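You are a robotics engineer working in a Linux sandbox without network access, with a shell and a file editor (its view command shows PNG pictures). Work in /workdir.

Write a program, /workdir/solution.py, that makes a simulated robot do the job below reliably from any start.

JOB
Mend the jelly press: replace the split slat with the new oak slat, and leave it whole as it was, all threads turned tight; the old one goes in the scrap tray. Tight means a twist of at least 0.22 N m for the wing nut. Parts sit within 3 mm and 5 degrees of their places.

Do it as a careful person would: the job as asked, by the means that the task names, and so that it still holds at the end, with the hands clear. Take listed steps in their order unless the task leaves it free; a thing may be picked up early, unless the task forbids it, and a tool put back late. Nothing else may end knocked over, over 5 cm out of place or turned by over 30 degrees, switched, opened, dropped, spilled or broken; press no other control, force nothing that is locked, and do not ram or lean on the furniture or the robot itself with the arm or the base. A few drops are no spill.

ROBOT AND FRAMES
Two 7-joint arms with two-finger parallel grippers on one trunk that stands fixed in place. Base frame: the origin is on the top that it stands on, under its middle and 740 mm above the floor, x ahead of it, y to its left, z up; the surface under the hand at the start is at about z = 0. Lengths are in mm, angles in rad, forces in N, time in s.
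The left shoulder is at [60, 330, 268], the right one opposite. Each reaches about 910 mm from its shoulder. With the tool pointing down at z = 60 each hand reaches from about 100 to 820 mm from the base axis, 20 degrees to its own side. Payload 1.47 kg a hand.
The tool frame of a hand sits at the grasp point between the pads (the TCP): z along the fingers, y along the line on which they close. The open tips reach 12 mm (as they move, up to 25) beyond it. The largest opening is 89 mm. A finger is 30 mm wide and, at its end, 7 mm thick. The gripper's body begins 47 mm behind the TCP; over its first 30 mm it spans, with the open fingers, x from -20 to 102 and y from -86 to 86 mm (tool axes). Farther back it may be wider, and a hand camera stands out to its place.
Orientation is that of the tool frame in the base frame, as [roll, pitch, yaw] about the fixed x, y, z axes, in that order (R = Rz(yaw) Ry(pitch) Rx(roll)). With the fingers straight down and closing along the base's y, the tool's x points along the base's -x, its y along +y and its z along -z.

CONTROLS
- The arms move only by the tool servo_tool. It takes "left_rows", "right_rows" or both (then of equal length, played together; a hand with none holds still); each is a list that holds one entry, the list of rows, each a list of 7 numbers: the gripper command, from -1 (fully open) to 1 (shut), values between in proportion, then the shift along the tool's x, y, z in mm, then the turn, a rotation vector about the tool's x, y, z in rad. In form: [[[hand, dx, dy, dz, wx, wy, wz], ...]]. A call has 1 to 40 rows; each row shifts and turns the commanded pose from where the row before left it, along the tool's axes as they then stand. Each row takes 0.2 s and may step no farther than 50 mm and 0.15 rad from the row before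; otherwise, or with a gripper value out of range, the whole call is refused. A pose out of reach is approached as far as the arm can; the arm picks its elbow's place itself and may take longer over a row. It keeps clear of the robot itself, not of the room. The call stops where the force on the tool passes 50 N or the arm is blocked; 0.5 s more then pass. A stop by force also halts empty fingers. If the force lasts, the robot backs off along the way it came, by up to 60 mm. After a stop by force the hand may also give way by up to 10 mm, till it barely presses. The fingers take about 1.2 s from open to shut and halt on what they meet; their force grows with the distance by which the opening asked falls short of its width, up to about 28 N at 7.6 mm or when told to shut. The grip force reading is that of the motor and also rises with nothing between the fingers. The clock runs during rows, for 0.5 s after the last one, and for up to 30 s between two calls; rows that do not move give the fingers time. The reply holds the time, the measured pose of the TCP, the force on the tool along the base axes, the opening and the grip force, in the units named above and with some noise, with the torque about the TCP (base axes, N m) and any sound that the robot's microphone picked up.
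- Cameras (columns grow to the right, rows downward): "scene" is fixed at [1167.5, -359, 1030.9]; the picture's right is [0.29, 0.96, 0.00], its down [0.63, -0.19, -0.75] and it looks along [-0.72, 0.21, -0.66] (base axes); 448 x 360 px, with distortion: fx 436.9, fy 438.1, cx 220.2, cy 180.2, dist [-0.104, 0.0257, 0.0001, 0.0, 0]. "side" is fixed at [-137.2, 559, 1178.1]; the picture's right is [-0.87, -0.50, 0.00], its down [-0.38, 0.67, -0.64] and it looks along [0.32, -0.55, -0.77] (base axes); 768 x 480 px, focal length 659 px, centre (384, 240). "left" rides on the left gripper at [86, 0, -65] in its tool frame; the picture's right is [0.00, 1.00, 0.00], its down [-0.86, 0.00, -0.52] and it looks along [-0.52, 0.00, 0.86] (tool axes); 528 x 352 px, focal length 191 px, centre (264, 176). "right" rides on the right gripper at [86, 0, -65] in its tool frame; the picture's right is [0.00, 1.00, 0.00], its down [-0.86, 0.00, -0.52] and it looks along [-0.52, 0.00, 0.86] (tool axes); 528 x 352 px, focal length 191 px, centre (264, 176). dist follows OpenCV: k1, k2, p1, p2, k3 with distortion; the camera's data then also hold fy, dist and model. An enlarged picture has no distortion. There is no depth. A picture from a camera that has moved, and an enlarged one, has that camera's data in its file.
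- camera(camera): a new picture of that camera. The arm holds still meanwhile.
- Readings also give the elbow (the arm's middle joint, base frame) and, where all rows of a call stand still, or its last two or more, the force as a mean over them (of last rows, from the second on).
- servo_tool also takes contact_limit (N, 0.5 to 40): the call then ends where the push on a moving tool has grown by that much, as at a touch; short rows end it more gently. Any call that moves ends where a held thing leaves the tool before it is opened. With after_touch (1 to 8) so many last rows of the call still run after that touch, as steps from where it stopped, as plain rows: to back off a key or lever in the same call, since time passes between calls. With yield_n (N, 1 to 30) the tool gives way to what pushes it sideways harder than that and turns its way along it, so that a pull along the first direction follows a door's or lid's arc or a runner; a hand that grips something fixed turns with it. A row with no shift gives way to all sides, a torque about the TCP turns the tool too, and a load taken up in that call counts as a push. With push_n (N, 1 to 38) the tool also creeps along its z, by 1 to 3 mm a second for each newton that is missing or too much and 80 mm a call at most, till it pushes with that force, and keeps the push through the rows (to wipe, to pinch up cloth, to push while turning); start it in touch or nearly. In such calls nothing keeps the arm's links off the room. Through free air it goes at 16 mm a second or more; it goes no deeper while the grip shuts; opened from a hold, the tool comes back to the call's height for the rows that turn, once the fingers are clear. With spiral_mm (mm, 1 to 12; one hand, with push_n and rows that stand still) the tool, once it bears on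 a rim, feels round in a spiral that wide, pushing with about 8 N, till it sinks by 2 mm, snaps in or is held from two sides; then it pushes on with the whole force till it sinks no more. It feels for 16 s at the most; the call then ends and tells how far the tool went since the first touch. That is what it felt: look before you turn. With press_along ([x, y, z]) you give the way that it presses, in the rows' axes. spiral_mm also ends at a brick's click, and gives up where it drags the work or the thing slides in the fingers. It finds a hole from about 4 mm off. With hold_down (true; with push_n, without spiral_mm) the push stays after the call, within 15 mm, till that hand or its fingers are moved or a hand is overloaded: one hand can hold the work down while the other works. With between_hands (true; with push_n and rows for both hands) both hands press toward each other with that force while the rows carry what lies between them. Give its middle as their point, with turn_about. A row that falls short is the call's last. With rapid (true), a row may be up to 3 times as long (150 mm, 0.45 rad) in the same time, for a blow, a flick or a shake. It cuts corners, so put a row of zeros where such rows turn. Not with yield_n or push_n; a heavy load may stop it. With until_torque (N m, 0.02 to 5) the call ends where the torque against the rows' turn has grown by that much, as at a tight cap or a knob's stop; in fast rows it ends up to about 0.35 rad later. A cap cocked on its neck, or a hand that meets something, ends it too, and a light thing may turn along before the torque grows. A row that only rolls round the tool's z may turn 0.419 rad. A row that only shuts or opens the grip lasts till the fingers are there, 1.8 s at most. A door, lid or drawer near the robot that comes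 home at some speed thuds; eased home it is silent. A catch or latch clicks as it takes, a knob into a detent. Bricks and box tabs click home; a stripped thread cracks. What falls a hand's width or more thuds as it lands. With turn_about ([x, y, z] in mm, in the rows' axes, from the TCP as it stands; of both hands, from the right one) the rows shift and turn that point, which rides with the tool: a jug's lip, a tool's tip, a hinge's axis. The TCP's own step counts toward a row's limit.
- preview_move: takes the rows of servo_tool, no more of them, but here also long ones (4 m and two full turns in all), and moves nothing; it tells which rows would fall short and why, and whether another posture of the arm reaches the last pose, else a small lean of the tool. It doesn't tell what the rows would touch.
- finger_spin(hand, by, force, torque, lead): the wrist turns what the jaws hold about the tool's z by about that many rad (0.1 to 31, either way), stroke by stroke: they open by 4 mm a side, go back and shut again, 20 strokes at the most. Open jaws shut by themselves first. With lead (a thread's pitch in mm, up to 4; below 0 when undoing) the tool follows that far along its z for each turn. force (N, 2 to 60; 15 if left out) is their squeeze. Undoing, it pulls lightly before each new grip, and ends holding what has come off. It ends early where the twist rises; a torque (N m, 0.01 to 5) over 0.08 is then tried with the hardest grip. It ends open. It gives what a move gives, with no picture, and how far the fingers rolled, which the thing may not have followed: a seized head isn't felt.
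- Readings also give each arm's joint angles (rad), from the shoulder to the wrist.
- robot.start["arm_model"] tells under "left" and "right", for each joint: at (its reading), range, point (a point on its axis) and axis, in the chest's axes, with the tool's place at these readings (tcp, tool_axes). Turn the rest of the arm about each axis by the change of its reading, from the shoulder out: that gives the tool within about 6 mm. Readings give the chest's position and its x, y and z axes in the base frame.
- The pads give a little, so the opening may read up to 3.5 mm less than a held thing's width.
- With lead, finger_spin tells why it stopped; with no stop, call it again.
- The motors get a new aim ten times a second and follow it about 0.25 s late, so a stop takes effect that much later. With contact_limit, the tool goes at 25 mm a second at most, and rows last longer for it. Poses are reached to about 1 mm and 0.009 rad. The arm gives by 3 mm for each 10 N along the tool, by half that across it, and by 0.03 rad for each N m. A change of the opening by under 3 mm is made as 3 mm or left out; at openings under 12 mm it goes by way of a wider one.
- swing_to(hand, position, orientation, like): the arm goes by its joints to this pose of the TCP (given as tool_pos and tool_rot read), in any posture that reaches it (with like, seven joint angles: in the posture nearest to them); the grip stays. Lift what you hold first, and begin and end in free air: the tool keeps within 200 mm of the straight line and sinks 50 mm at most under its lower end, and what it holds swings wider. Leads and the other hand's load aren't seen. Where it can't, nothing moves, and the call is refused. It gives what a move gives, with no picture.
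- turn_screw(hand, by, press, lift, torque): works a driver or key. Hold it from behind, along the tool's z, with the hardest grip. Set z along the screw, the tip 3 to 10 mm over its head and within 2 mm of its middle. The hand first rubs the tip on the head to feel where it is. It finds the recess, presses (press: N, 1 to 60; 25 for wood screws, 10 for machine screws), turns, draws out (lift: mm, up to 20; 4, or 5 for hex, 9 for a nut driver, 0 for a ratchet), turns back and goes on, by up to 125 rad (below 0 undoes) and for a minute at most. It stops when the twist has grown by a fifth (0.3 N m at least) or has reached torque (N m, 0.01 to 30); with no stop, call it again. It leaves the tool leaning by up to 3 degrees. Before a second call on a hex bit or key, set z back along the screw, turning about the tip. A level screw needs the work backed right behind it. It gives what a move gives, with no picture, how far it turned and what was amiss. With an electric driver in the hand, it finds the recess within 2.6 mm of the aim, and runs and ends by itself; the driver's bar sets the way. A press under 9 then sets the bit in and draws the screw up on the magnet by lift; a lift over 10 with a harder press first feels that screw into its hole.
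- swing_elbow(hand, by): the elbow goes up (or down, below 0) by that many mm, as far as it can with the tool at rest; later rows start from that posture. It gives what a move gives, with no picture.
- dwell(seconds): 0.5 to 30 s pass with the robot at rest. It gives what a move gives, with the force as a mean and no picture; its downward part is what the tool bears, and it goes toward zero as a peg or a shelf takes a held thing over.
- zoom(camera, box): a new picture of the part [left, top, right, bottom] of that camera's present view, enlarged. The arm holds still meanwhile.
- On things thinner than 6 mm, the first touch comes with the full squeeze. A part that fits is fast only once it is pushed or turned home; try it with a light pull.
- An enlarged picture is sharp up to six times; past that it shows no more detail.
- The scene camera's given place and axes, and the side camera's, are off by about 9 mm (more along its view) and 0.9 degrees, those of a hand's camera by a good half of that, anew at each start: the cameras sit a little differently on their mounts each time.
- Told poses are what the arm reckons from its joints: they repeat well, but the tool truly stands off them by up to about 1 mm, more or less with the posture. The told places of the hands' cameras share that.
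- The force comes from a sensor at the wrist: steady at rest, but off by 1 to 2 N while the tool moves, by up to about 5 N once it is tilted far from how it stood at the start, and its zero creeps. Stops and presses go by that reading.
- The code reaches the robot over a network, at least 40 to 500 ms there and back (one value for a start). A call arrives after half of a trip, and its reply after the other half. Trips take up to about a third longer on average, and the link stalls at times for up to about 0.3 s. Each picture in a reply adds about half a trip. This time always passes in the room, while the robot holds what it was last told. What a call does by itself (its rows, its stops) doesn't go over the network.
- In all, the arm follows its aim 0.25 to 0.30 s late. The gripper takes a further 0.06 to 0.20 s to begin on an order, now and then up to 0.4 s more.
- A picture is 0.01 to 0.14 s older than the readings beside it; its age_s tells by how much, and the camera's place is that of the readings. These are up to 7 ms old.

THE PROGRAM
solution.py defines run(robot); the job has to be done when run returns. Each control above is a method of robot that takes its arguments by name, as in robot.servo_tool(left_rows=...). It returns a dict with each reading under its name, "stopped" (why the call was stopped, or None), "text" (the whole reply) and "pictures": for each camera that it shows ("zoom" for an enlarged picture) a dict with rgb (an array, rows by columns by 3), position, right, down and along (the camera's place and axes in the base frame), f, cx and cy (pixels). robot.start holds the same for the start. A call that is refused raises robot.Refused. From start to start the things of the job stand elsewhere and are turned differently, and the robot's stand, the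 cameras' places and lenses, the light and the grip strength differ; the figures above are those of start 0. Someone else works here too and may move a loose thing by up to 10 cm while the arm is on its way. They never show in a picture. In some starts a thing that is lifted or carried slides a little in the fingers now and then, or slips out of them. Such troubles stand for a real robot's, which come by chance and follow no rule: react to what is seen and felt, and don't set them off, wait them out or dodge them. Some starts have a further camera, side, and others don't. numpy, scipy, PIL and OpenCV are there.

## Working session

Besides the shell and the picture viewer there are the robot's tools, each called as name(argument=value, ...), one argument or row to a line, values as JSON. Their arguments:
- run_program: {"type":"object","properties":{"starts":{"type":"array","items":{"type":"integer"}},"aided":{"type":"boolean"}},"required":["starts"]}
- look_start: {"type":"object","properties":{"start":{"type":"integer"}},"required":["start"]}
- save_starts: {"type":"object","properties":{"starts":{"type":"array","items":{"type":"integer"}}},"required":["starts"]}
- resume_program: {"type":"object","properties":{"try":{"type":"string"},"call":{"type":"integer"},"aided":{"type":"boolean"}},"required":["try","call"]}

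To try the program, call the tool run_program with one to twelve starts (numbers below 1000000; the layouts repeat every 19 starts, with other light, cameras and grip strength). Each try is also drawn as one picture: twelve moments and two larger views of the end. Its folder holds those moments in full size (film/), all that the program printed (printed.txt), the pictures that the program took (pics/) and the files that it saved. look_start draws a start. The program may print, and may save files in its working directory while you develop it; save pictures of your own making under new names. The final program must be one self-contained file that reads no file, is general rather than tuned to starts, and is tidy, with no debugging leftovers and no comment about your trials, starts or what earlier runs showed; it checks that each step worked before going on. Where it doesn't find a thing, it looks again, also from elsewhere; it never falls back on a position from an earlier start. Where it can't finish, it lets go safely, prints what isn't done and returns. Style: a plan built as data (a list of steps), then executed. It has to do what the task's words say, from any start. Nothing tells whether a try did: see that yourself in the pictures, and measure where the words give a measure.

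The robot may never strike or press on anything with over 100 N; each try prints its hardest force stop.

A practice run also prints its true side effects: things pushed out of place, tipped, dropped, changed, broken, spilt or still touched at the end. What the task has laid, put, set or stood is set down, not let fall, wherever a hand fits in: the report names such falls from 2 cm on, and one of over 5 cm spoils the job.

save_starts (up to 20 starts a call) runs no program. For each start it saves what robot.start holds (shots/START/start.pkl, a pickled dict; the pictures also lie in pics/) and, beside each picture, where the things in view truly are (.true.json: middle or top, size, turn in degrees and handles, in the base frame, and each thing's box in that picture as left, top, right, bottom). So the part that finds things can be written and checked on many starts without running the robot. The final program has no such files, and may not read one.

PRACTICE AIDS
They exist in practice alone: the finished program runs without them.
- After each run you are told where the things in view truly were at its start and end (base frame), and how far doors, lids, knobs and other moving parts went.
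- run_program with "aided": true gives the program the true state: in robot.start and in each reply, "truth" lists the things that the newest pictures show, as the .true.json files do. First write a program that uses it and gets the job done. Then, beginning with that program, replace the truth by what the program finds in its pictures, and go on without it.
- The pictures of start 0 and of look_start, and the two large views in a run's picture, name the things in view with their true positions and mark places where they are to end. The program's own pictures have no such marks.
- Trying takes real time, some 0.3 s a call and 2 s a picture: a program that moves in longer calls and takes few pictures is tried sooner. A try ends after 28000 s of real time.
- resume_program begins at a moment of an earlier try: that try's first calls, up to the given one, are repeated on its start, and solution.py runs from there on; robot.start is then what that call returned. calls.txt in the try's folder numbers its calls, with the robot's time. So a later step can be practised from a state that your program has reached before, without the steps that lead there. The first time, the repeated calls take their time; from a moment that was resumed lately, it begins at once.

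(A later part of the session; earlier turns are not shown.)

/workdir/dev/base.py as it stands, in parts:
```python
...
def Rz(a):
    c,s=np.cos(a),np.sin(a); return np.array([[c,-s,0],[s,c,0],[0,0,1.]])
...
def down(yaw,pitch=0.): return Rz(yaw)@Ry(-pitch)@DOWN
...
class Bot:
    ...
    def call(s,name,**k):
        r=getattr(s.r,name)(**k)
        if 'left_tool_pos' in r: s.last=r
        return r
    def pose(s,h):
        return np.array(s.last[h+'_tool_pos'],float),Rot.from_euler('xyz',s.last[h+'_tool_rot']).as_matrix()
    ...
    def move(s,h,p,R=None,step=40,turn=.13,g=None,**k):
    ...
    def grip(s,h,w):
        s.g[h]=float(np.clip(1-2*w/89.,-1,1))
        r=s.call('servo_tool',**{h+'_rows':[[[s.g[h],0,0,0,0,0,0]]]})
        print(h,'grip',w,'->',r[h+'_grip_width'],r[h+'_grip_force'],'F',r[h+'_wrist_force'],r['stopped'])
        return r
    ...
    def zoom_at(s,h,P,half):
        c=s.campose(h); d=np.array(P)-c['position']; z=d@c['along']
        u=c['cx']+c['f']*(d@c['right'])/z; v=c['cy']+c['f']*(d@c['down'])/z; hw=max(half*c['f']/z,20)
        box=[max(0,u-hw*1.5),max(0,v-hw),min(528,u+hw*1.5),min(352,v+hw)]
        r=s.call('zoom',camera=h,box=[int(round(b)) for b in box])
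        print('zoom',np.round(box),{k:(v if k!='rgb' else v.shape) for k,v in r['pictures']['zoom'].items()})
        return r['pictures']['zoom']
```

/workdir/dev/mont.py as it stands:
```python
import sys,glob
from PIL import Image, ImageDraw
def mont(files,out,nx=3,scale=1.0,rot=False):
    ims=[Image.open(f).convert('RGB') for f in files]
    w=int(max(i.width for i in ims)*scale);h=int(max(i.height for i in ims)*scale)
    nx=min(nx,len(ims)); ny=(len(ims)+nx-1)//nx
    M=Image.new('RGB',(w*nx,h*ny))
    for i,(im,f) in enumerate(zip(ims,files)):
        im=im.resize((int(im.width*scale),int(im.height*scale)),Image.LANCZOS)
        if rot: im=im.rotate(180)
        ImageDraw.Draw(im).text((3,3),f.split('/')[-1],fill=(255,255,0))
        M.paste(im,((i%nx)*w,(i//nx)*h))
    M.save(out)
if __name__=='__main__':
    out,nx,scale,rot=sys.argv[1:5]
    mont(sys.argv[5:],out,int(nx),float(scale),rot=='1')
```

run_program(
  starts=[0],
)

```text
start 0: the program ran to its end; ended at 60 s after 39 calls; force stops 0; side effects: none; picture: runs/003_start0/film.png
truly, at the start (base frame, mm): jelly press base middle [295.0, 53.0, 109.0], turned -115.0 degrees; oak slat middle [253.0, -267.0, 52.0], turned -89.0 degrees; oak slat middle [249.0, 44.0, 68.0], turned -79.0 degrees; oak slat middle [289.0, 7.0, 68.0], turned -7.0 degrees; oak slat middle [317.0, 12.0, 68.0], turned 29.0 degrees; oak slat middle [336.0, 33.0, 68.0], turned 65.0 degrees; oak slat middle [340.0, 61.0, 68.0], turned 101.0 degrees; oak slat middle [326.0, 86.0, 68.0], turned 137.0 degrees; oak slat middle [301.0, 98.0, 68.0], turned 173.0 degrees; oak slat middle [273.0, 93.0, 68.0], turned -151.0 degrees; cage hoop middle [295.0, 53.0, 104.0], turned -115.0 degrees; filling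 collar middle [295.0, 53.0, 123.0], turned -115.0 degrees; press yoke middle [295.0, 53.0, 183.0], turned -115.0 degrees; wing nut middle [332.0, 131.0, 202.0], turned -115.0 degrees; wing nut middle [257.0, -26.0, 202.0], turned -115.0 degrees; split slat middle [253.0, 72.0, 68.0], turned -115.0 degrees
truly, at the end (base frame, mm): jelly press base middle [295.0, 53.0, 109.0], turned -115.0 degrees; oak slat middle [253.0, -267.0, 52.0], turned -89.0 degrees; oak slat middle [249.0, 44.0, 68.0], turned -79.0 degrees; oak slat middle [289.0, 7.0, 68.0], turned -7.0 degrees; oak slat middle [317.0, 12.0, 68.0], turned 29.0 degrees; oak slat middle [336.0, 33.0, 68.0], turned 65.0 degrees; oak slat middle [340.0, 61.0, 68.0], turned 101.0 degrees; oak slat middle [326.0, 86.0, 68.0], turned 137.0 degrees; oak slat middle [301.0, 98.0, 68.0], turned 173.0 degrees; oak slat middle [273.0, 93.0, 68.0], turned -151.0 degrees; cage hoop middle [295.0, 53.0, 104.0], turned -115.0 degrees; filling collar middle [295.0, 53.0, 123.0], turned -115.0 degrees; press yoke middle [295.0, 53.0, 183.0], turned -115.0 degrees; wing nut middle [332.0, 131.0, 202.0], turned -115.0 degrees; wing nut middle [257.0, -26.0, 202.0], turned -115.0 degrees; split slat middle [253.0, 72.0, 68.0], turned -115.0 degrees
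left move [420 250 350] -> [419.4 250.9 350.3] F [0.2, 0.1, 0.1] w 88.9 J [0.963, -0.463, -0.576, 2.051, -0.246, 1.491, -2.684]
right move [ 400 -150  400] -> [ 400.6 -149.3  400.9] F [-0.1, 0.0, 0.1] w 88.9 J [0.752, -0.293, -0.215, 1.838, -0.061, 1.588, -2.595]
right move [ 420 -120  420] -> [ 419.5 -120.5  419.1] F [-0.5, -0.1, 0.0] w 88.9 J [0.796, -0.171, -0.232, 1.669, -0.042, 1.639, -2.88]
left move [420 150 330] -> [420.8 149.6 328.9] F [-0.1, 0.2, 0.0] w 88.9 J [1.107, -0.302, -0.546, 2.009, -0.161, 1.4, -2.876]
left grip 8 -> 8.4 0.1 F [0.0, 0.0, 0.0] None
left grip 89 -> 88.9 0.0 F [-0.1, 0.0, 0.0] None
left move [420 150 330] -> [420.8 149.7 329.9] F [0.1, 0.2, 0.0] w 88.9 J [0.911, -0.281, -0.386, 2.014, -0.103, 1.388, -1.365]
left grip 8 -> 7.3 0.0 F [0.1, 0.1, 0.1] None
left grip 89 -> 88.9 0.1 F [0.2, 0.4, 0.1] None
left move [420 150 330] -> [419.1 150.2 330.4] F [-0.2, 0.3, 0.0] w 88.9 J [0.681, -0.274, -0.187, 2.026, -0.052, 1.377, 0.162]
left grip 8 -> 7.7 0.0 F [0.0, 0.4, -0.1] None
left grip 89 -> 88.9 0.1 F [-0.2, 0.4, 0.1] None
left move [420 150 330] -> [420.5 149.8 330.5] F [0.5, 0.1, 0.1] w 88.9 J [0.89, -0.278, -0.365, 2.012, -0.101, 1.391, -1.363]
left move [420 150 330] -> [420.5 150.1 330.2] F [0.3, 0.2, -0.2] w 88.9 J [1.091, -0.305, -0.532, 2.012, -0.159, 1.398, -2.707]
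left move [600 100 420] -> [600.3  99.9 419.8] F [0.1, 0.4, 0.1] w 88.9 J [0.942, -0.215, -0.546, 2.164, -0.592, 0.194, -2.62]
left move [600 100 480] -> [600.6 100.4 479.6] F [1.1, 0.7, 0.5] w 88.9 J [0.182, 0.279, 0.154, 2.222, -0.201, -1.361, -3.056]
left grip 8 -> 8.8 0.1 F [0.7, 0.3, 0.5] None
right grip 0 -> 0.0 23.2 F [-0.3, -0.2, 0.2] None
right grip 8 -> 7.9 0.0 F [-0.4, -0.2, 0.0] None
right grip 18 -> 18.0 0.1 F [-0.1, -0.1, 0.3] None
right grip 30 -> 29.9 0.1 F [-0.1, -0.3, 0.5] None
right grip 50 -> 49.9 0.1 F [0.0, 0.0, 0.1] None
right grip 70 -> 70.0 0.0 F [-0.1, -0.1, 0.1] None
right grip 89 -> 88.9 0.0 F [-0.1, -0.1, 0.4] None
```

```bash
cd /workdir; ls runs/003_start0/pics/*.png; python3 dev/mont.py pics/a.png 4 1.1 0 runs/003_start0/pics/*_zoom.png; python3 dev/mont.py pics/b.png 3 1 0 $(ls runs/003_start0/pics/*_right.png | tail -7 | head -6)
```

```text
runs/003_start0/pics/000_left.png
runs/003_start0/pics/000_right.png
runs/003_start0/pics/000_scene.png
runs/003_start0/pics/000_side.png
runs/003_start0/pics/006_zoom.png
runs/003_start0/pics/008_zoom.png
runs/003_start0/pics/012_zoom.png
runs/003_start0/pics/015_zoom.png
runs/003_start0/pics/019_zoom.png
runs/003_start0/pics/021_zoom.png
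runs/003_start0/pics/030_zoom.png
runs/003_start0/pics/032_zoom.png
runs/003_start0/pics/035_right.png
runs/003_start0/pics/037_right.png
runs/003_start0/pics/039_right.png
runs/003_start0/pics/042_right.png
runs/003_start0/pics/044_right.png
runs/003_start0/pics/046_right.png
runs/003_start0/pics/049_right.png
```

View /workdir/pics/a.png

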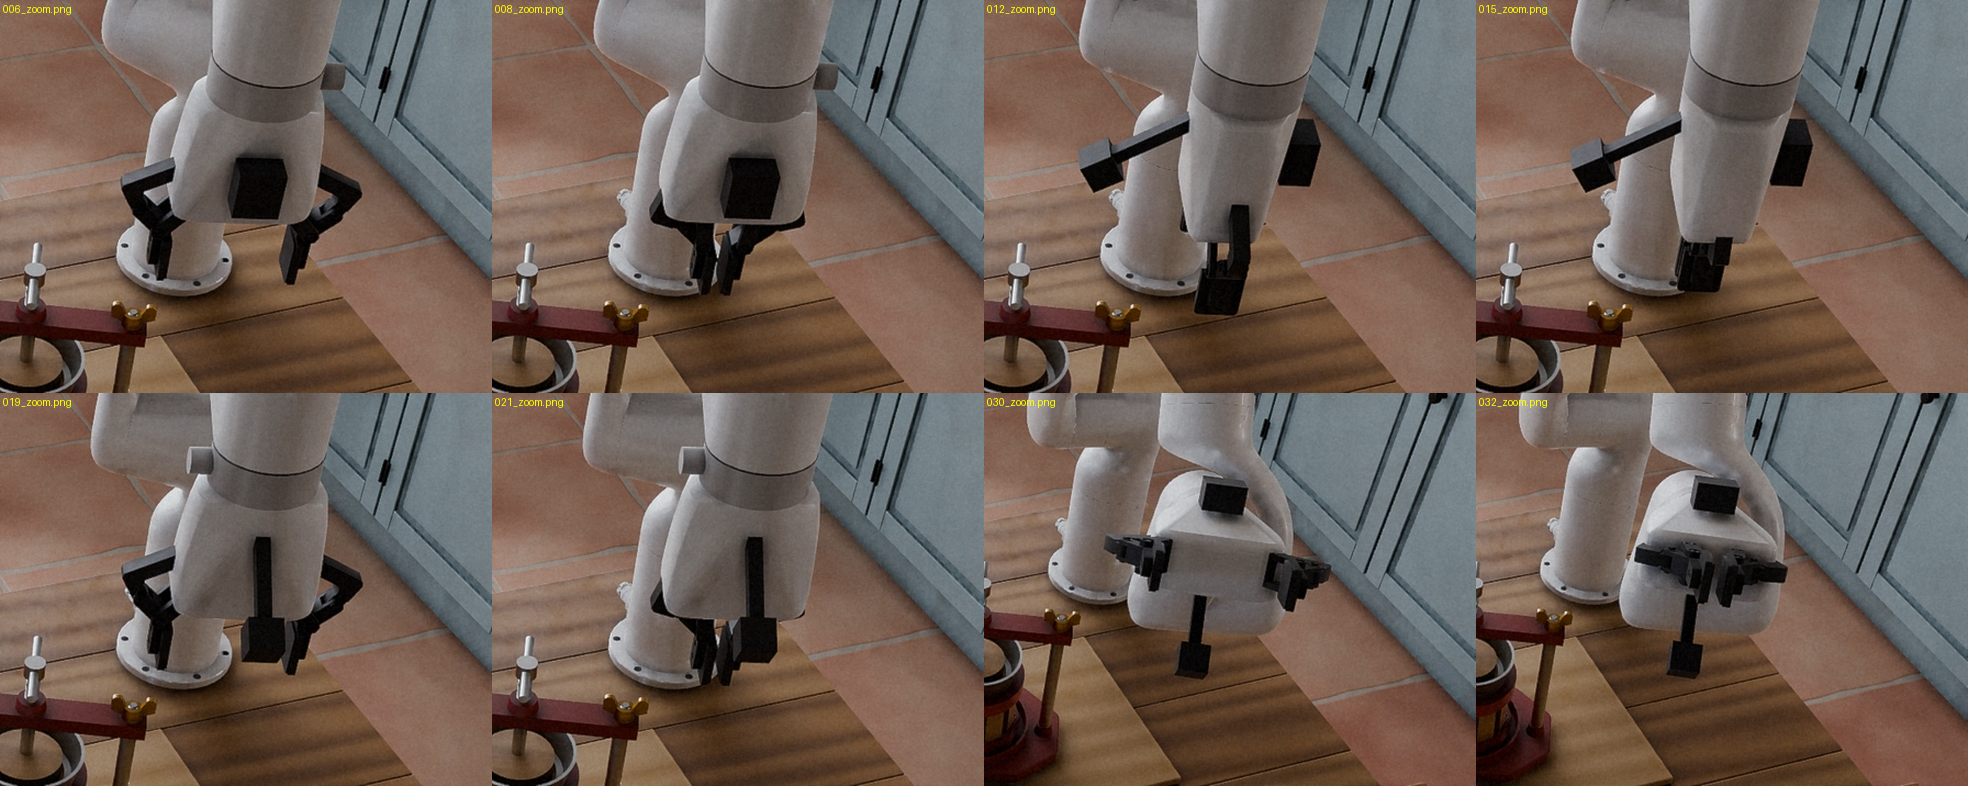

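View /workdir/pics/b.png

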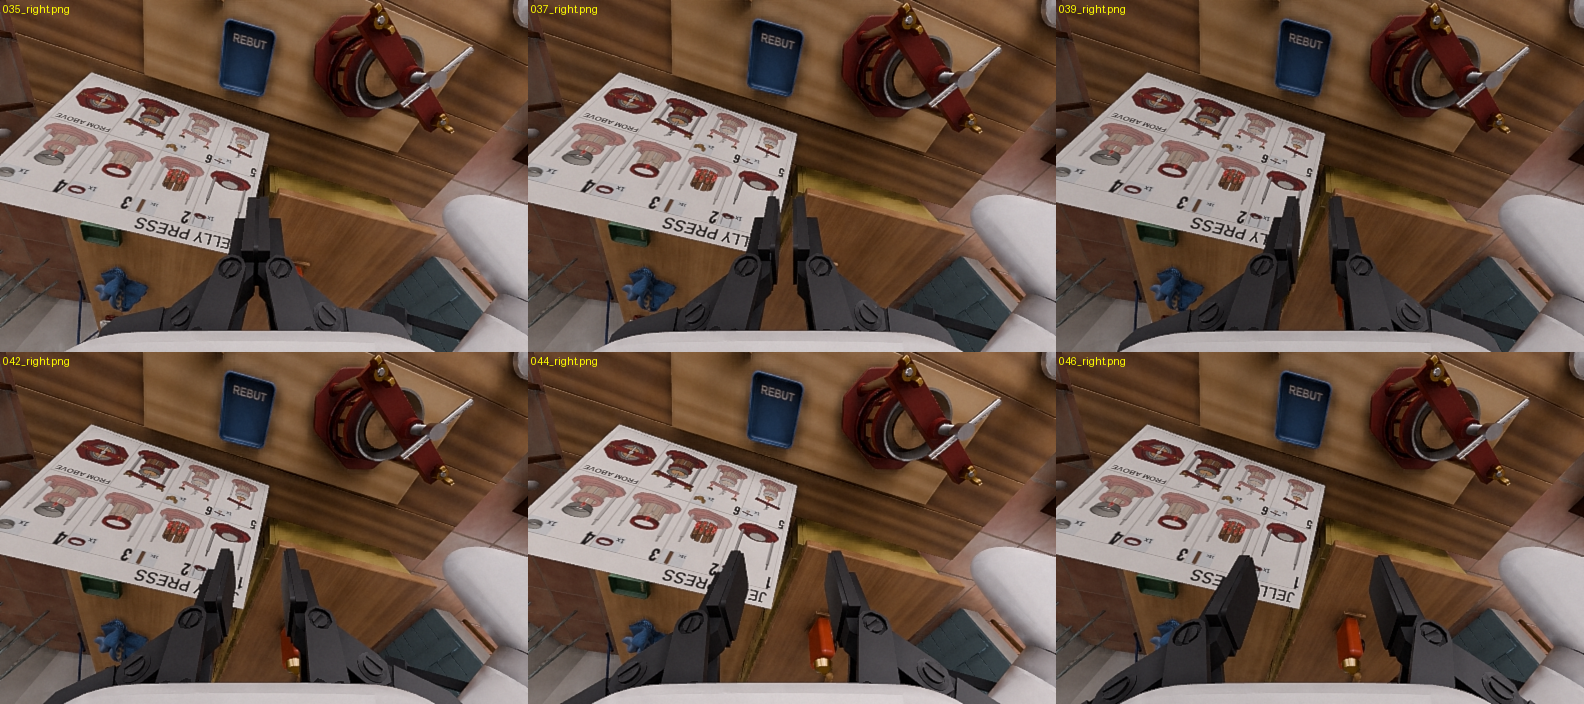

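```bash
cd /workdir; cat >> dev/base.py <<'E'
    def truth(s,name,cam='side'):
        r=s.call('camera',camera=cam)
        return [t for t in r['truth'] if t['name']==name]
    def show(s,h,r,tag=''):
        p,R=s.pose(h)
        yaw=np.degrees(np.arctan2(-R[1,0],-R[0,0]))
        extra=[l for l in r['text'].split('\n') if not l.startswith(('left_','right_','chest','clock','left joints','right joints'))]
        print(tag,p,'yaw %.1f'%yaw,'F',r[h+'_wrist_force'],'T',r[h+'_ft_torque'],'w',r[h+'_grip_width'],r[h+'_grip_force'],'J7',r[h+'_joint angles'][6],r['stopped'],extra)
    def rel(s,h,rows,tag='',**k):
        r=s.call('servo_tool',**{h+'_rows':[[[s.g[h],*map(float,x)] for x in rows]]},**k); s.show(h,r,tag); return r
E
cat > dev/ex3.py <<'E'
def run(robot):
    b=Bot(robot); h='right'
    C=np.array([294.6,52.6,0]); yaw=np.radians(-115+90)
    N=C+Rz(np.radians(-115.2))@[87,0,0]
    b.move('left',[300,400,450],down(0))
    # wings lie along tool x
    y0=np.radians(-115.2-180+180)
    b.move(h,N+[0,0,300],down(np.radians(-115.2)))
    b.move(h,N+[0,0,300],down(np.radians(-205)))
    b.move(h,N+[0,0,300],down(np.radians(-295.2)))
    b.grip(h,50)
    b.move(h,N+[0,0,230],down(np.radians(-295.2)))
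    b.move(h,N+[0,0,219],down(np.radians(-295.2)),step=5)
    b.zoom_at(h,N+[0,0,202],30)
    b.grip(h,0)
    b.zoom_at(h,N+[0,0,202],30)
    for i in range(10): b.rel(h,[[0,0,0,0,0,-0.06]],'turn')
    b.zoom_at(h,N+[0,0,202],30)
    for i in range(5): b.rel(h,[[0,0,0,0,0,-(np.pi-.6)/10]]*2,'turn')
    b.zoom_at(h,N+[0,0,202],30)
    print(b.truth('wing nut'))
    r=b.call('finger_spin',hand=h,by=-6.28,lead=-2.0); b.show(h,r,'spin')
    b.zoom_at(h,N+[0,0,202],30)
    print(b.truth('wing nut'))
E
cat dev/base.py dev/ex3.py > solution.py
```

```text
(no output)
```

run_program(
  starts=[0],
  aided=true,
)

```text
start 0: the program ran to its end; ended at 77 s after 31 calls; force stops 0; side effects: none; picture: runs/004_start0/film.png
truly, at the start (base frame, mm): jelly press base middle [295.0, 53.0, 109.0], turned -115.0 degrees; oak slat middle [253.0, -267.0, 52.0], turned -89.0 degrees; oak slat middle [249.0, 44.0, 68.0], turned -79.0 degrees; oak slat middle [289.0, 7.0, 68.0], turned -7.0 degrees; oak slat middle [317.0, 12.0, 68.0], turned 29.0 degrees; oak slat middle [336.0, 33.0, 68.0], turned 65.0 degrees; oak slat middle [340.0, 61.0, 68.0], turned 101.0 degrees; oak slat middle [326.0, 86.0, 68.0], turned 137.0 degrees; oak slat middle [301.0, 98.0, 68.0], turned 173.0 degrees; oak slat middle [273.0, 93.0, 68.0], turned -151.0 degrees; cage hoop middle [295.0, 53.0, 104.0], turned -115.0 degrees; filling collar middle [295.0, 53.0, 123.0], turned -115.0 degrees; press yoke middle [295.0, 53.0, 183.0], turned -115.0 degrees; wing nut middle [332.0, 131.0, 202.0], turned -115.0 degrees; wing nut middle [257.0, -26.0, 202.0], turned -115.0 degrees; split slat middle [253.0, 72.0, 68.0], turned -115.0 degrees
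truly, at the end (base frame, mm): jelly press base middle [295.0, 52.0, 109.0], turned -115.0 degrees; oak slat middle [253.0, -267.0, 52.0], turned -89.0 degrees; oak slat middle [250.0, 44.0, 68.0], turned -79.0 degrees; oak slat middle [289.0, 7.0, 68.0], turned -7.0 degrees; oak slat middle [317.0, 12.0, 68.0], turned 29.0 degrees; oak slat middle [336.0, 33.0, 68.0], turned 65.0 degrees; oak slat middle [340.0, 61.0, 68.0], turned 101.0 degrees; oak slat middle [326.0, 86.0, 68.0], turned 137.0 degrees; oak slat middle [301.0, 98.0, 68.0], turned 173.0 degrees; oak slat middle [273.0, 93.0, 68.0], turned -151.0 degrees; cage hoop middle [295.0, 52.0, 104.0], turned -115.0 degrees; filling collar middle [295.0, 52.0, 123.0], turned -115.0 degrees; press yoke middle [295.0, 52.0, 183.0], turned -115.0 degrees; wing nut middle [332.0, 131.0, 202.0], turned -115.0 degrees; wing nut middle [257.0, -26.0, 203.0], turned 83.0 degrees; split slat middle [253.0, 72.0, 68.0], turned -115.0 degrees
.9 J7 2.278 None []
turn [257.6 -26.3 219.2] yaw 88.8 F [-2.8, 0.5, 1.0] T [0.01, 0.0, -0.03] w 17.2 28.3 J7 2.222 None []
turn [257.6 -26.  219.2] yaw 92.2 F [-3.4, 0.3, 1.2] T [0.06, -0.01, -0.03] w 17.2 27.1 J7 2.169 None []
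turn [257.7 -26.  219.3] yaw 95.7 F [-3.4, 1.1, 0.8] T [0.03, 0.06, -0.03] w 17.2 28.2 J7 2.115 None []
turn [257.7 -26.  219.3] yaw 98.8 F [-0.4, 0.5, 0.2] T [0.01, 0.02, -0.03] w 17.2 28.1 J7 2.068 None []
zoom [189. 177. 339. 277.] {'position': array([ 271.8, -111.2,  284.8]), 'right': array([-0.9881, -0.1538,  0.0041]), 'down': array([-0.1294,  0.8446,  0.5196]), 'along': array([-0.0834,  0.5129, -0.8544]), 'f': 673.5, 'cx': 264.0, 'cy': -3.5, 'age_s': 0.026, 'rgb': (352, 528, 3)}
turn [257.9 -26.  219.5] yaw 128.5 F [0.1, 3.1, 0.0] T [0.1, -0.02, -0.04] w 17.2 27.9 J7 1.6 None []
turn [258.1 -25.7 219.6] yaw 157.6 F [0.6, 2.9, 1.4] T [-0.01, 0.05, -0.04] w 17.2 27.5 J7 1.14 None []
turn [258.2 -25.5 219.9] yaw -173.4 F [0.4, 2.5, 2.0] T [-0.03, 0.03, -0.04] w 17.2 27.9 J7 0.674 None []
turn [258.1 -25.2 220. ] yaw -144.4 F [0.1, 3.4, 1.2] T [0.03, -0.02, -0.03] w 17.2 27.8 J7 0.204 None []
turn [258.  -24.8 220.1] yaw -115.2 F [-2.1, 3.5, 2.5] T [0.15, 0.05, -0.04] w 17.2 28.3 J7 -0.272 None []
zoom [190. 178. 338. 277.] {'position': array([295.4,  53.5, 286. ]), 'right': array([ 0.9053, -0.4249, -0.0029]), 'down': array([-0.3625, -0.776 ,  0.5161]), 'along': array([-0.2216, -0.4661, -0.8566]), 'f': 680.3, 'cx': 264.0, 'cy': -7.1, 'age_s': 0.029, 'rgb': (352, 528, 3)}
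[{'name': 'wing nut', 'centre': [332.0, 131.0, 202.0], 'size': [38.0, 18.0, 22.0], 'yaw': -115.0, 'tilt': 0, 'foot_top_z': [191.0, 213.0]}, {'name': 'wing nut', 'centre': [258.0, -26.0, 203.0], 'size': [38.0, 18.0, 22.0], 'yaw': 64.0, 'tilt': 0, 'foot_top_z': [192.0, 214.0]}]
spin [257.4 -25.9 221.6] yaw -115.9 F [-0.2, 0.1, 0.2] T [-0.01, -0.03, -0.01] w 26.0 0.0 J7 -0.267 None ['fingers rolled: -6.283', 'strokes: 4']
zoom [191. 175. 338. 273.] {'position': array([296.2,  52.2, 287.5]), 'right': array([ 0.9002, -0.4354, -0.0076]), 'down': array([-0.3696, -0.7732,  0.5153]), 'along': array([-0.2302, -0.4612, -0.857 ]), 'f': 687.2, 'cx': 262.2, 'cy': 3.6, 'age_s': 0.041, 'rgb': (352, 528, 3)}
[{'name': 'wing nut', 'centre': [332.0, 131.0, 202.0], 'size': [38.0, 18.0, 22.0], 'yaw': -115.0, 'tilt': 0, 'foot_top_z': [191.0, 213.0]}, {'name': 'wing nut', 'centre': [257.0, -26.0, 203.0], 'size': [38.0, 18.0, 22.0], 'yaw': 83.0, 'tilt': 0, 'foot_top_z': [192.0, 214.0]}]
```

```bash
cd /workdir; grep -v ^zoom runs/004_start0/printed.txt | head -20; python3 dev/mont.py pics/a.png 3 1 1 runs/004_start0/pics/*_zoom.png
```

```text
left move [300 400 450] -> [298.9 400.3 449.9] F [0.1, -0.2, -0.1] w 88.9 J [0.887, -0.89, -0.499, 1.927, -0.421, 2.002, -2.773]
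right move [257.6 -26.1 300. ] -> [258.  -26.2 300.6] F [-0.2, -0.1, 0.1] w 88.9 J [0.609, -0.415, 0.318, 2.215, 0.131, 1.33, -0.262]
right move [257.6 -26.1 300. ] -> [257.7 -25.8 301.1] F [0.1, -0.1, -0.2] w 88.9 J [0.311, -0.478, 0.553, 2.211, 0.251, 1.353, 1.194]
right move [257.6 -26.1 300. ] -> [257.4 -25.5 299.3] F [-0.1, -0.3, 0.0] w 88.9 J [-0.042, -0.623, 0.794, 2.201, 0.436, 1.422, 2.59]
right grip 50 -> 49.9 0.0 F [0.1, -0.1, 0.0] None
right move [257.6 -26.1 230. ] -> [256.8 -25.8 230.4] F [-0.1, -0.1, 0.1] w 49.9 J [-0.021, -0.599, 0.871, 2.372, 0.475, 1.222, 2.592]
right move [257.6 -26.1 219. ] -> [258.4 -26.5 219.5] F [0.1, 0.1, -0.3] w 49.9 J [-0.028, -0.585, 0.887, 2.393, 0.483, 1.189, 2.592]
right grip 0 -> 17.2 27.6 F [-2.3, 0.6, 0.6] None
turn [257.2 -26.1 219.1] yaw 67.9 F [-3.3, 0.8, 0.9] T [-0.01, 0.03, -0.05] w 17.2 28.2 J7 2.543 None []
turn [257.3 -26.1 219.1] yaw 71.3 F [-2.9, 0.5, 0.9] T [0.02, 0.0, -0.04] w 17.2 28.0 J7 2.491 None []
turn [257.4 -26.3 219.1] yaw 74.9 F [-2.4, 1.1, 0.6] T [-0.02, 0.06, -0.02] w 17.2 28.0 J7 2.431 None []
turn [257.3 -26.3 219.2] yaw 78.4 F [-3.0, 0.9, 0.7] T [0.04, 0.07, -0.02] w 17.2 28.1 J7 2.381 None []
turn [257.4 -26.3 219.2] yaw 81.8 F [-3.0, 1.0, 1.0] T [0.02, -0.03, -0.03] w 17.2 27.6 J7 2.33 None []
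turn [257.5 -26.3 219.2] yaw 85.1 F [-3.2, 0.8, 0.9] T [0.05, 0.03, -0.03] w 17.2 27.9 J7 2.278 None []
turn [257.6 -26.3 219.2] yaw 88.8 F [-2.8, 0.5, 1.0] T [0.01, 0.0, -0.03] w 17.2 28.3 J7 2.222 None []
turn [257.6 -26.  219.2] yaw 92.2 F [-3.4, 0.3, 1.2] T [0.06, -0.01, -0.03] w 17.2 27.1 J7 2.169 None []
turn [257.7 -26.  219.3] yaw 95.7 F [-3.4, 1.1, 0.8] T [0.03, 0.06, -0.03] w 17.2 28.2 J7 2.115 None []
turn [257.7 -26.  219.3] yaw 98.8 F [-0.4, 0.5, 0.2] T [0.01, 0.02, -0.03] w 17.2 28.1 J7 2.068 None []
turn [257.9 -26.  219.5] yaw 128.5 F [0.1, 3.1, 0.0] T [0.1, -0.02, -0.04] w 17.2 27.9 J7 1.6 None []
turn [258.1 -25.7 219.6] yaw 157.6 F [0.6, 2.9, 1.4] T [-0.01, 0.05, -0.04] w 17.2 27.5 J7 1.14 None []
```

View /workdir/pics/a.png

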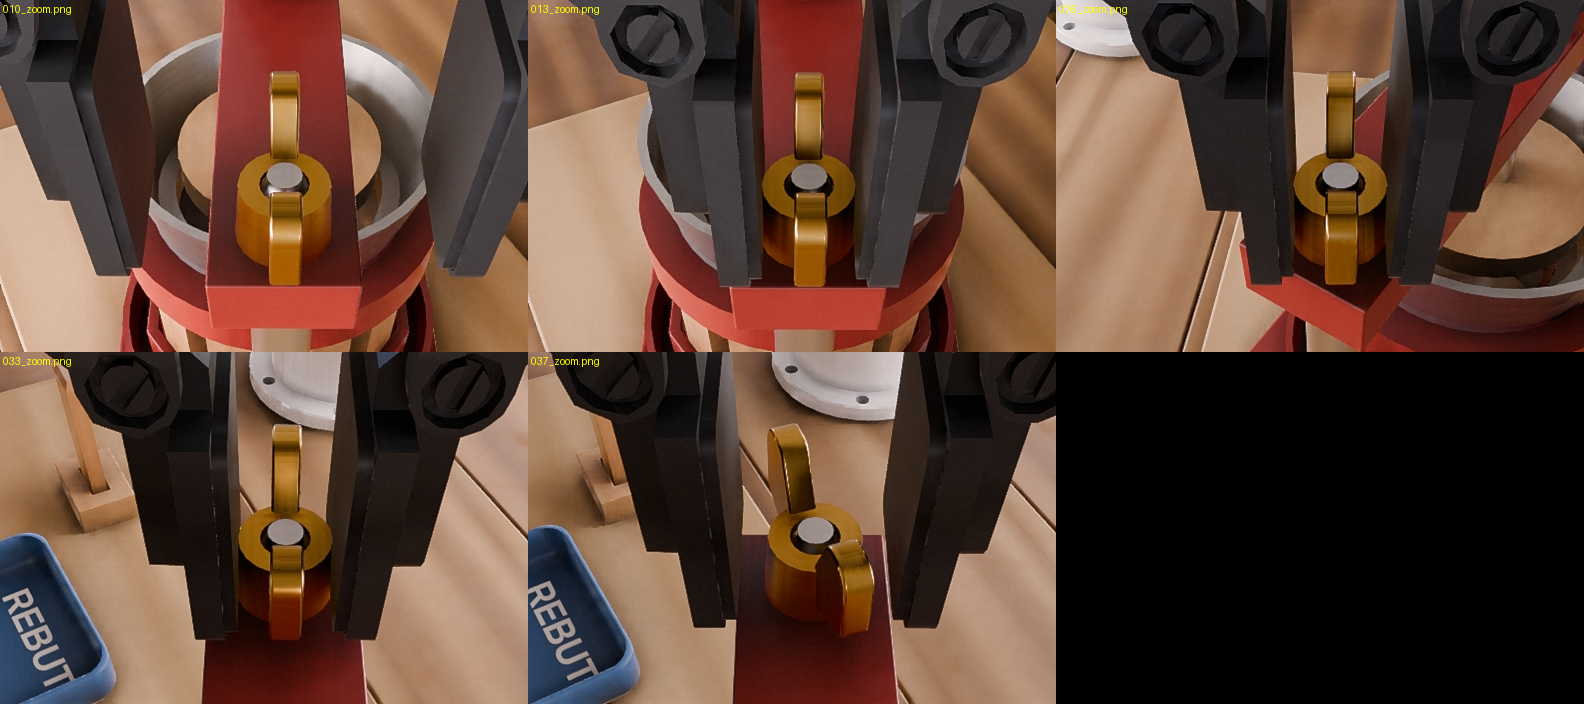

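```bash
cd /workdir; cat > dev/ex4.py <<'E'
def run(robot):
    b=Bot(robot); h='right'
    C=np.array([294.6,52.6,0]); yaw=np.radians(-115+90)
    N=C+Rz(np.radians(-115.2))@[87,0,0]
    b.move('left',[300,400,450],down(0))
    A=np.radians(-295.2)
    b.move(h,N+[0,0,300],down(np.radians(-115.2)))
    b.move(h,N+[0,0,300],down(np.radians(-205)))
    for i in range(4): b.move(h,N+[0,0,300],down(A))
    for i in range(3): b.rel(h,[[0]*6],'zero')
    for i in range(3): b.rel(h,[[0.3,0,0,0,0,0]],'x.3')
    for i in range(3): b.rel(h,[[0,0,1,0,0,0]],'z1')
    for i in range(3): b.rel(h,[[0,5,0,0,0,0]],'y5')
    b.grip(h,50)
    b.move(h,N+[0,0,230],down(A))
    z=219.
    for k in range(16):
        b.move(h,N+[0,0,z],down(A)); b.move(h,N+[0,0,z],down(A))
        b.grip(h,0)
        if k==0:
            for i in range(5): b.rel(h,[[0,0,0,0,0,-0.01]],'turn')
            b.rel(h,[[0,0,-1/8,0,0,-(np.pi-.05)/8]]*8,'turn')
        else: b.rel(h,[[0,0,-1/8,0,0,-np.pi/8]]*8,'turn %d'%k)
        z+=1
        r=b.rel(h,[[0,0,-1,0,0,0]]*2+[[0]*6]*2,'pull')
        if r['right_wrist_force'][2]>-2 and k>1:
            r=b.rel(h,[[0,0,-1,0,0,0]]*3+[[0]*6]*2,'pull')
            if r['right_wrist_force'][2]>-2: break
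        b.rel(h,[[0,0,2,0,0,0]],'back')
        if k%2==1: print(b.truth('wing nut'))
        b.grip(h,50)
        b.rel(h,[[0,0,0,0,0,np.pi/8]]*8,'ret')
    b.zoom_at(h,N+[0,0,212],30)
    print(b.truth('wing nut'))
    b.rel(h,[[0,0,-20,0,0,0]],'up')
    b.zoom_at(h,N+[0,0,212],40)
    print(b.truth('wing nut'))
E
cat dev/base.py dev/ex4.py > solution.py
```

```text
(no output)
```

run_program(
  starts=[0],
  aided=true,
)

```text
start 0: the program ran to its end; ended at 212 s after 139 calls; force stops 0; side effects: jp nut1 is still touched; picture: runs/005_start0/film.png
truly, at the start (base frame, mm): jelly press base middle [295.0, 53.0, 109.0], turned -115.0 degrees; oak slat middle [253.0, -267.0, 52.0], turned -89.0 degrees; oak slat middle [249.0, 44.0, 68.0], turned -79.0 degrees; oak slat middle [289.0, 7.0, 68.0], turned -7.0 degrees; oak slat middle [317.0, 12.0, 68.0], turned 29.0 degrees; oak slat middle [336.0, 33.0, 68.0], turned 65.0 degrees; oak slat middle [340.0, 61.0, 68.0], turned 101.0 degrees; oak slat middle [326.0, 86.0, 68.0], turned 137.0 degrees; oak slat middle [301.0, 98.0, 68.0], turned 173.0 degrees; oak slat middle [273.0, 93.0, 68.0], turned -151.0 degrees; cage hoop middle [295.0, 53.0, 104.0], turned -115.0 degrees; filling collar middle [295.0, 53.0, 123.0], turned -115.0 degrees; press yoke middle [295.0, 53.0, 183.0], turned -115.0 degrees; wing nut middle [332.0, 131.0, 202.0], turned -115.0 degrees; wing nut middle [257.0, -26.0, 202.0], turned -115.0 degrees; split slat middle [253.0, 72.0, 68.0], turned -115.0 degrees
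truly, at the end (base frame, mm): jelly press base middle [295.0, 52.0, 109.0], turned -115.0 degrees; oak slat middle [253.0, -267.0, 52.0], turned -89.0 degrees; oak slat middle [249.0, 43.0, 68.0], turned -79.0 degrees; oak slat middle [289.0, 6.0, 68.0], turned -7.0 degrees; oak slat middle [317.0, 12.0, 68.0], turned 29.0 degrees; oak slat middle [336.0, 32.0, 68.0], turned 65.0 degrees; oak slat middle [340.0, 60.0, 68.0], turned 101.0 degrees; oak slat middle [326.0, 85.0, 68.0], turned 137.0 degrees; oak slat middle [301.0, 98.0, 68.0], turned 173.0 degrees; oak slat middle [273.0, 92.0, 68.0], turned -151.0 degrees; cage hoop middle [295.0, 52.0, 104.0], turned -115.0 degrees; filling collar middle [295.0, 52.0, 123.0], turned -115.0 degrees; press yoke middle [295.0, 52.0, 183.0], turned -115.0 degrees; wing nut middle [332.0, 131.0, 202.0], turned -115.0 degrees; wing nut middle [257.0, -28.0, 235.0], turned 62.0 degrees; split slat middle [253.0, 72.0, 68.0], turned -115.0 degrees
26.1 230.5] yaw -115.1 F [1.0, 1.9, -5.4] T [-0.07, 0.02, 0.03] w 16.5 27.8 J7 -0.253 None []
back [257.3 -26.1 230.5] yaw -115.1 F [-0.6, -0.7, 0.2] T [-0.06, 0.03, 0.02] w 16.5 27.8 J7 -0.251 None []
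[{'name': 'wing nut', 'centre': [332.0, 131.0, 202.0], 'size': [38.0, 18.0, 22.0], 'yaw': -115.0, 'tilt': 0, 'foot_top_z': [191.0, 213.0]}, {'name': 'wing nut', 'centre': [257.0, -27.0, 209.0], 'size': [38.0, 18.0, 22.0], 'yaw': -118.0, 'tilt': 0, 'foot_top_z': [198.0, 220.0]}]
right grip 50 -> 50.4 0.0 F [-0.1, 0.4, 0.2] None
ret [257.4 -26.6 230.8] yaw 64.8 F [0.0, 0.2, -0.2] T [-0.03, 0.01, 0.0] w 50.4 0.1 J7 2.634 None []
right move [257.6 -26.1 231. ] -> [258.1 -25.3 230.9] F [0.2, 0.3, 0.2] w 50.4 J [0.051, -0.543, 0.819, 2.368, 0.417, 1.203, 2.642]
right move [257.6 -26.1 231. ] -> [257.6 -26.4 230.8] F [0.3, 0.3, 0.0] w 50.4 J [0.054, -0.548, 0.813, 2.374, 0.419, 1.201, 2.637]
right grip 0 -> 16.5 27.5 F [-0.2, 0.5, 0.2] None
turn 12 [257.4 -26.2 231.7] yaw -114.9 F [0.4, 0.7, 0.1] T [-0.03, 0.0, -0.01] w 16.5 28.1 J7 -0.258 None []
pull [257.6 -26.1 233.3] yaw -115.1 F [-0.2, 0.2, -0.3] T [-0.03, -0.02, -0.01] w 16.5 27.4 J7 -0.253 None []
pull [257.2 -26.4 236.7] yaw -115.1 F [0.2, 0.3, -0.2] T [-0.04, 0.03, -0.01] w 16.5 28.1 J7 -0.253 None []
zoom [193. 170. 335. 265.] {'position': array([294.5,  52.4, 302.5]), 'right': array([ 9.063e-01, -4.226e-01, -9.000e-04]), 'down': array([-0.3615, -0.7765,  0.5161]), 'along': array([-0.2189, -0.4674, -0.8565]), 'f': 708.9, 'cx': 264.0, 'cy': 22.2, 'age_s': 0.016, 'rgb': (352, 528, 3)}
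[{'name': 'wing nut', 'centre': [332.0, 131.0, 202.0], 'size': [38.0, 18.0, 22.0], 'yaw': -115.0, 'tilt': 0, 'foot_top_z': [191.0, 213.0]}, {'name': 'wing nut', 'centre': [257.0, -27.0, 215.0], 'size': [38.0, 18.0, 22.0], 'yaw': 62.0, 'tilt': 0, 'foot_top_z': [204.0, 226.0]}]
up [256.8 -26.7 256.3] yaw -115.1 F [0.0, 0.4, 0.2] T [-0.05, 0.01, -0.01] w 16.5 28.0 J7 -0.257 None []
zoom [181. 143. 348. 254.] {'position': array([294.3,  51.8, 322.5]), 'right': array([ 0.9061, -0.423 , -0.0012]), 'down': array([-0.3617, -0.7763,  0.5162]), 'along': array([-0.2193, -0.4673, -0.8565]), 'f': 604.9, 'cx': 262.4, 'cy': 104.9, 'age_s': 0.023, 'rgb': (352, 528, 3)}
[{'name': 'wing nut', 'centre': [332.0, 131.0, 202.0], 'size': [38.0, 18.0, 22.0], 'yaw': -115.0, 'tilt': 0, 'foot_top_z': [191.0, 213.0]}, {'name': 'wing nut', 'centre': [257.0, -28.0, 235.0], 'size': [38.0, 18.0, 22.0], 'yaw': 62.0, 'tilt': 0, 'foot_top_z': [224.0, 246.0]}]
```

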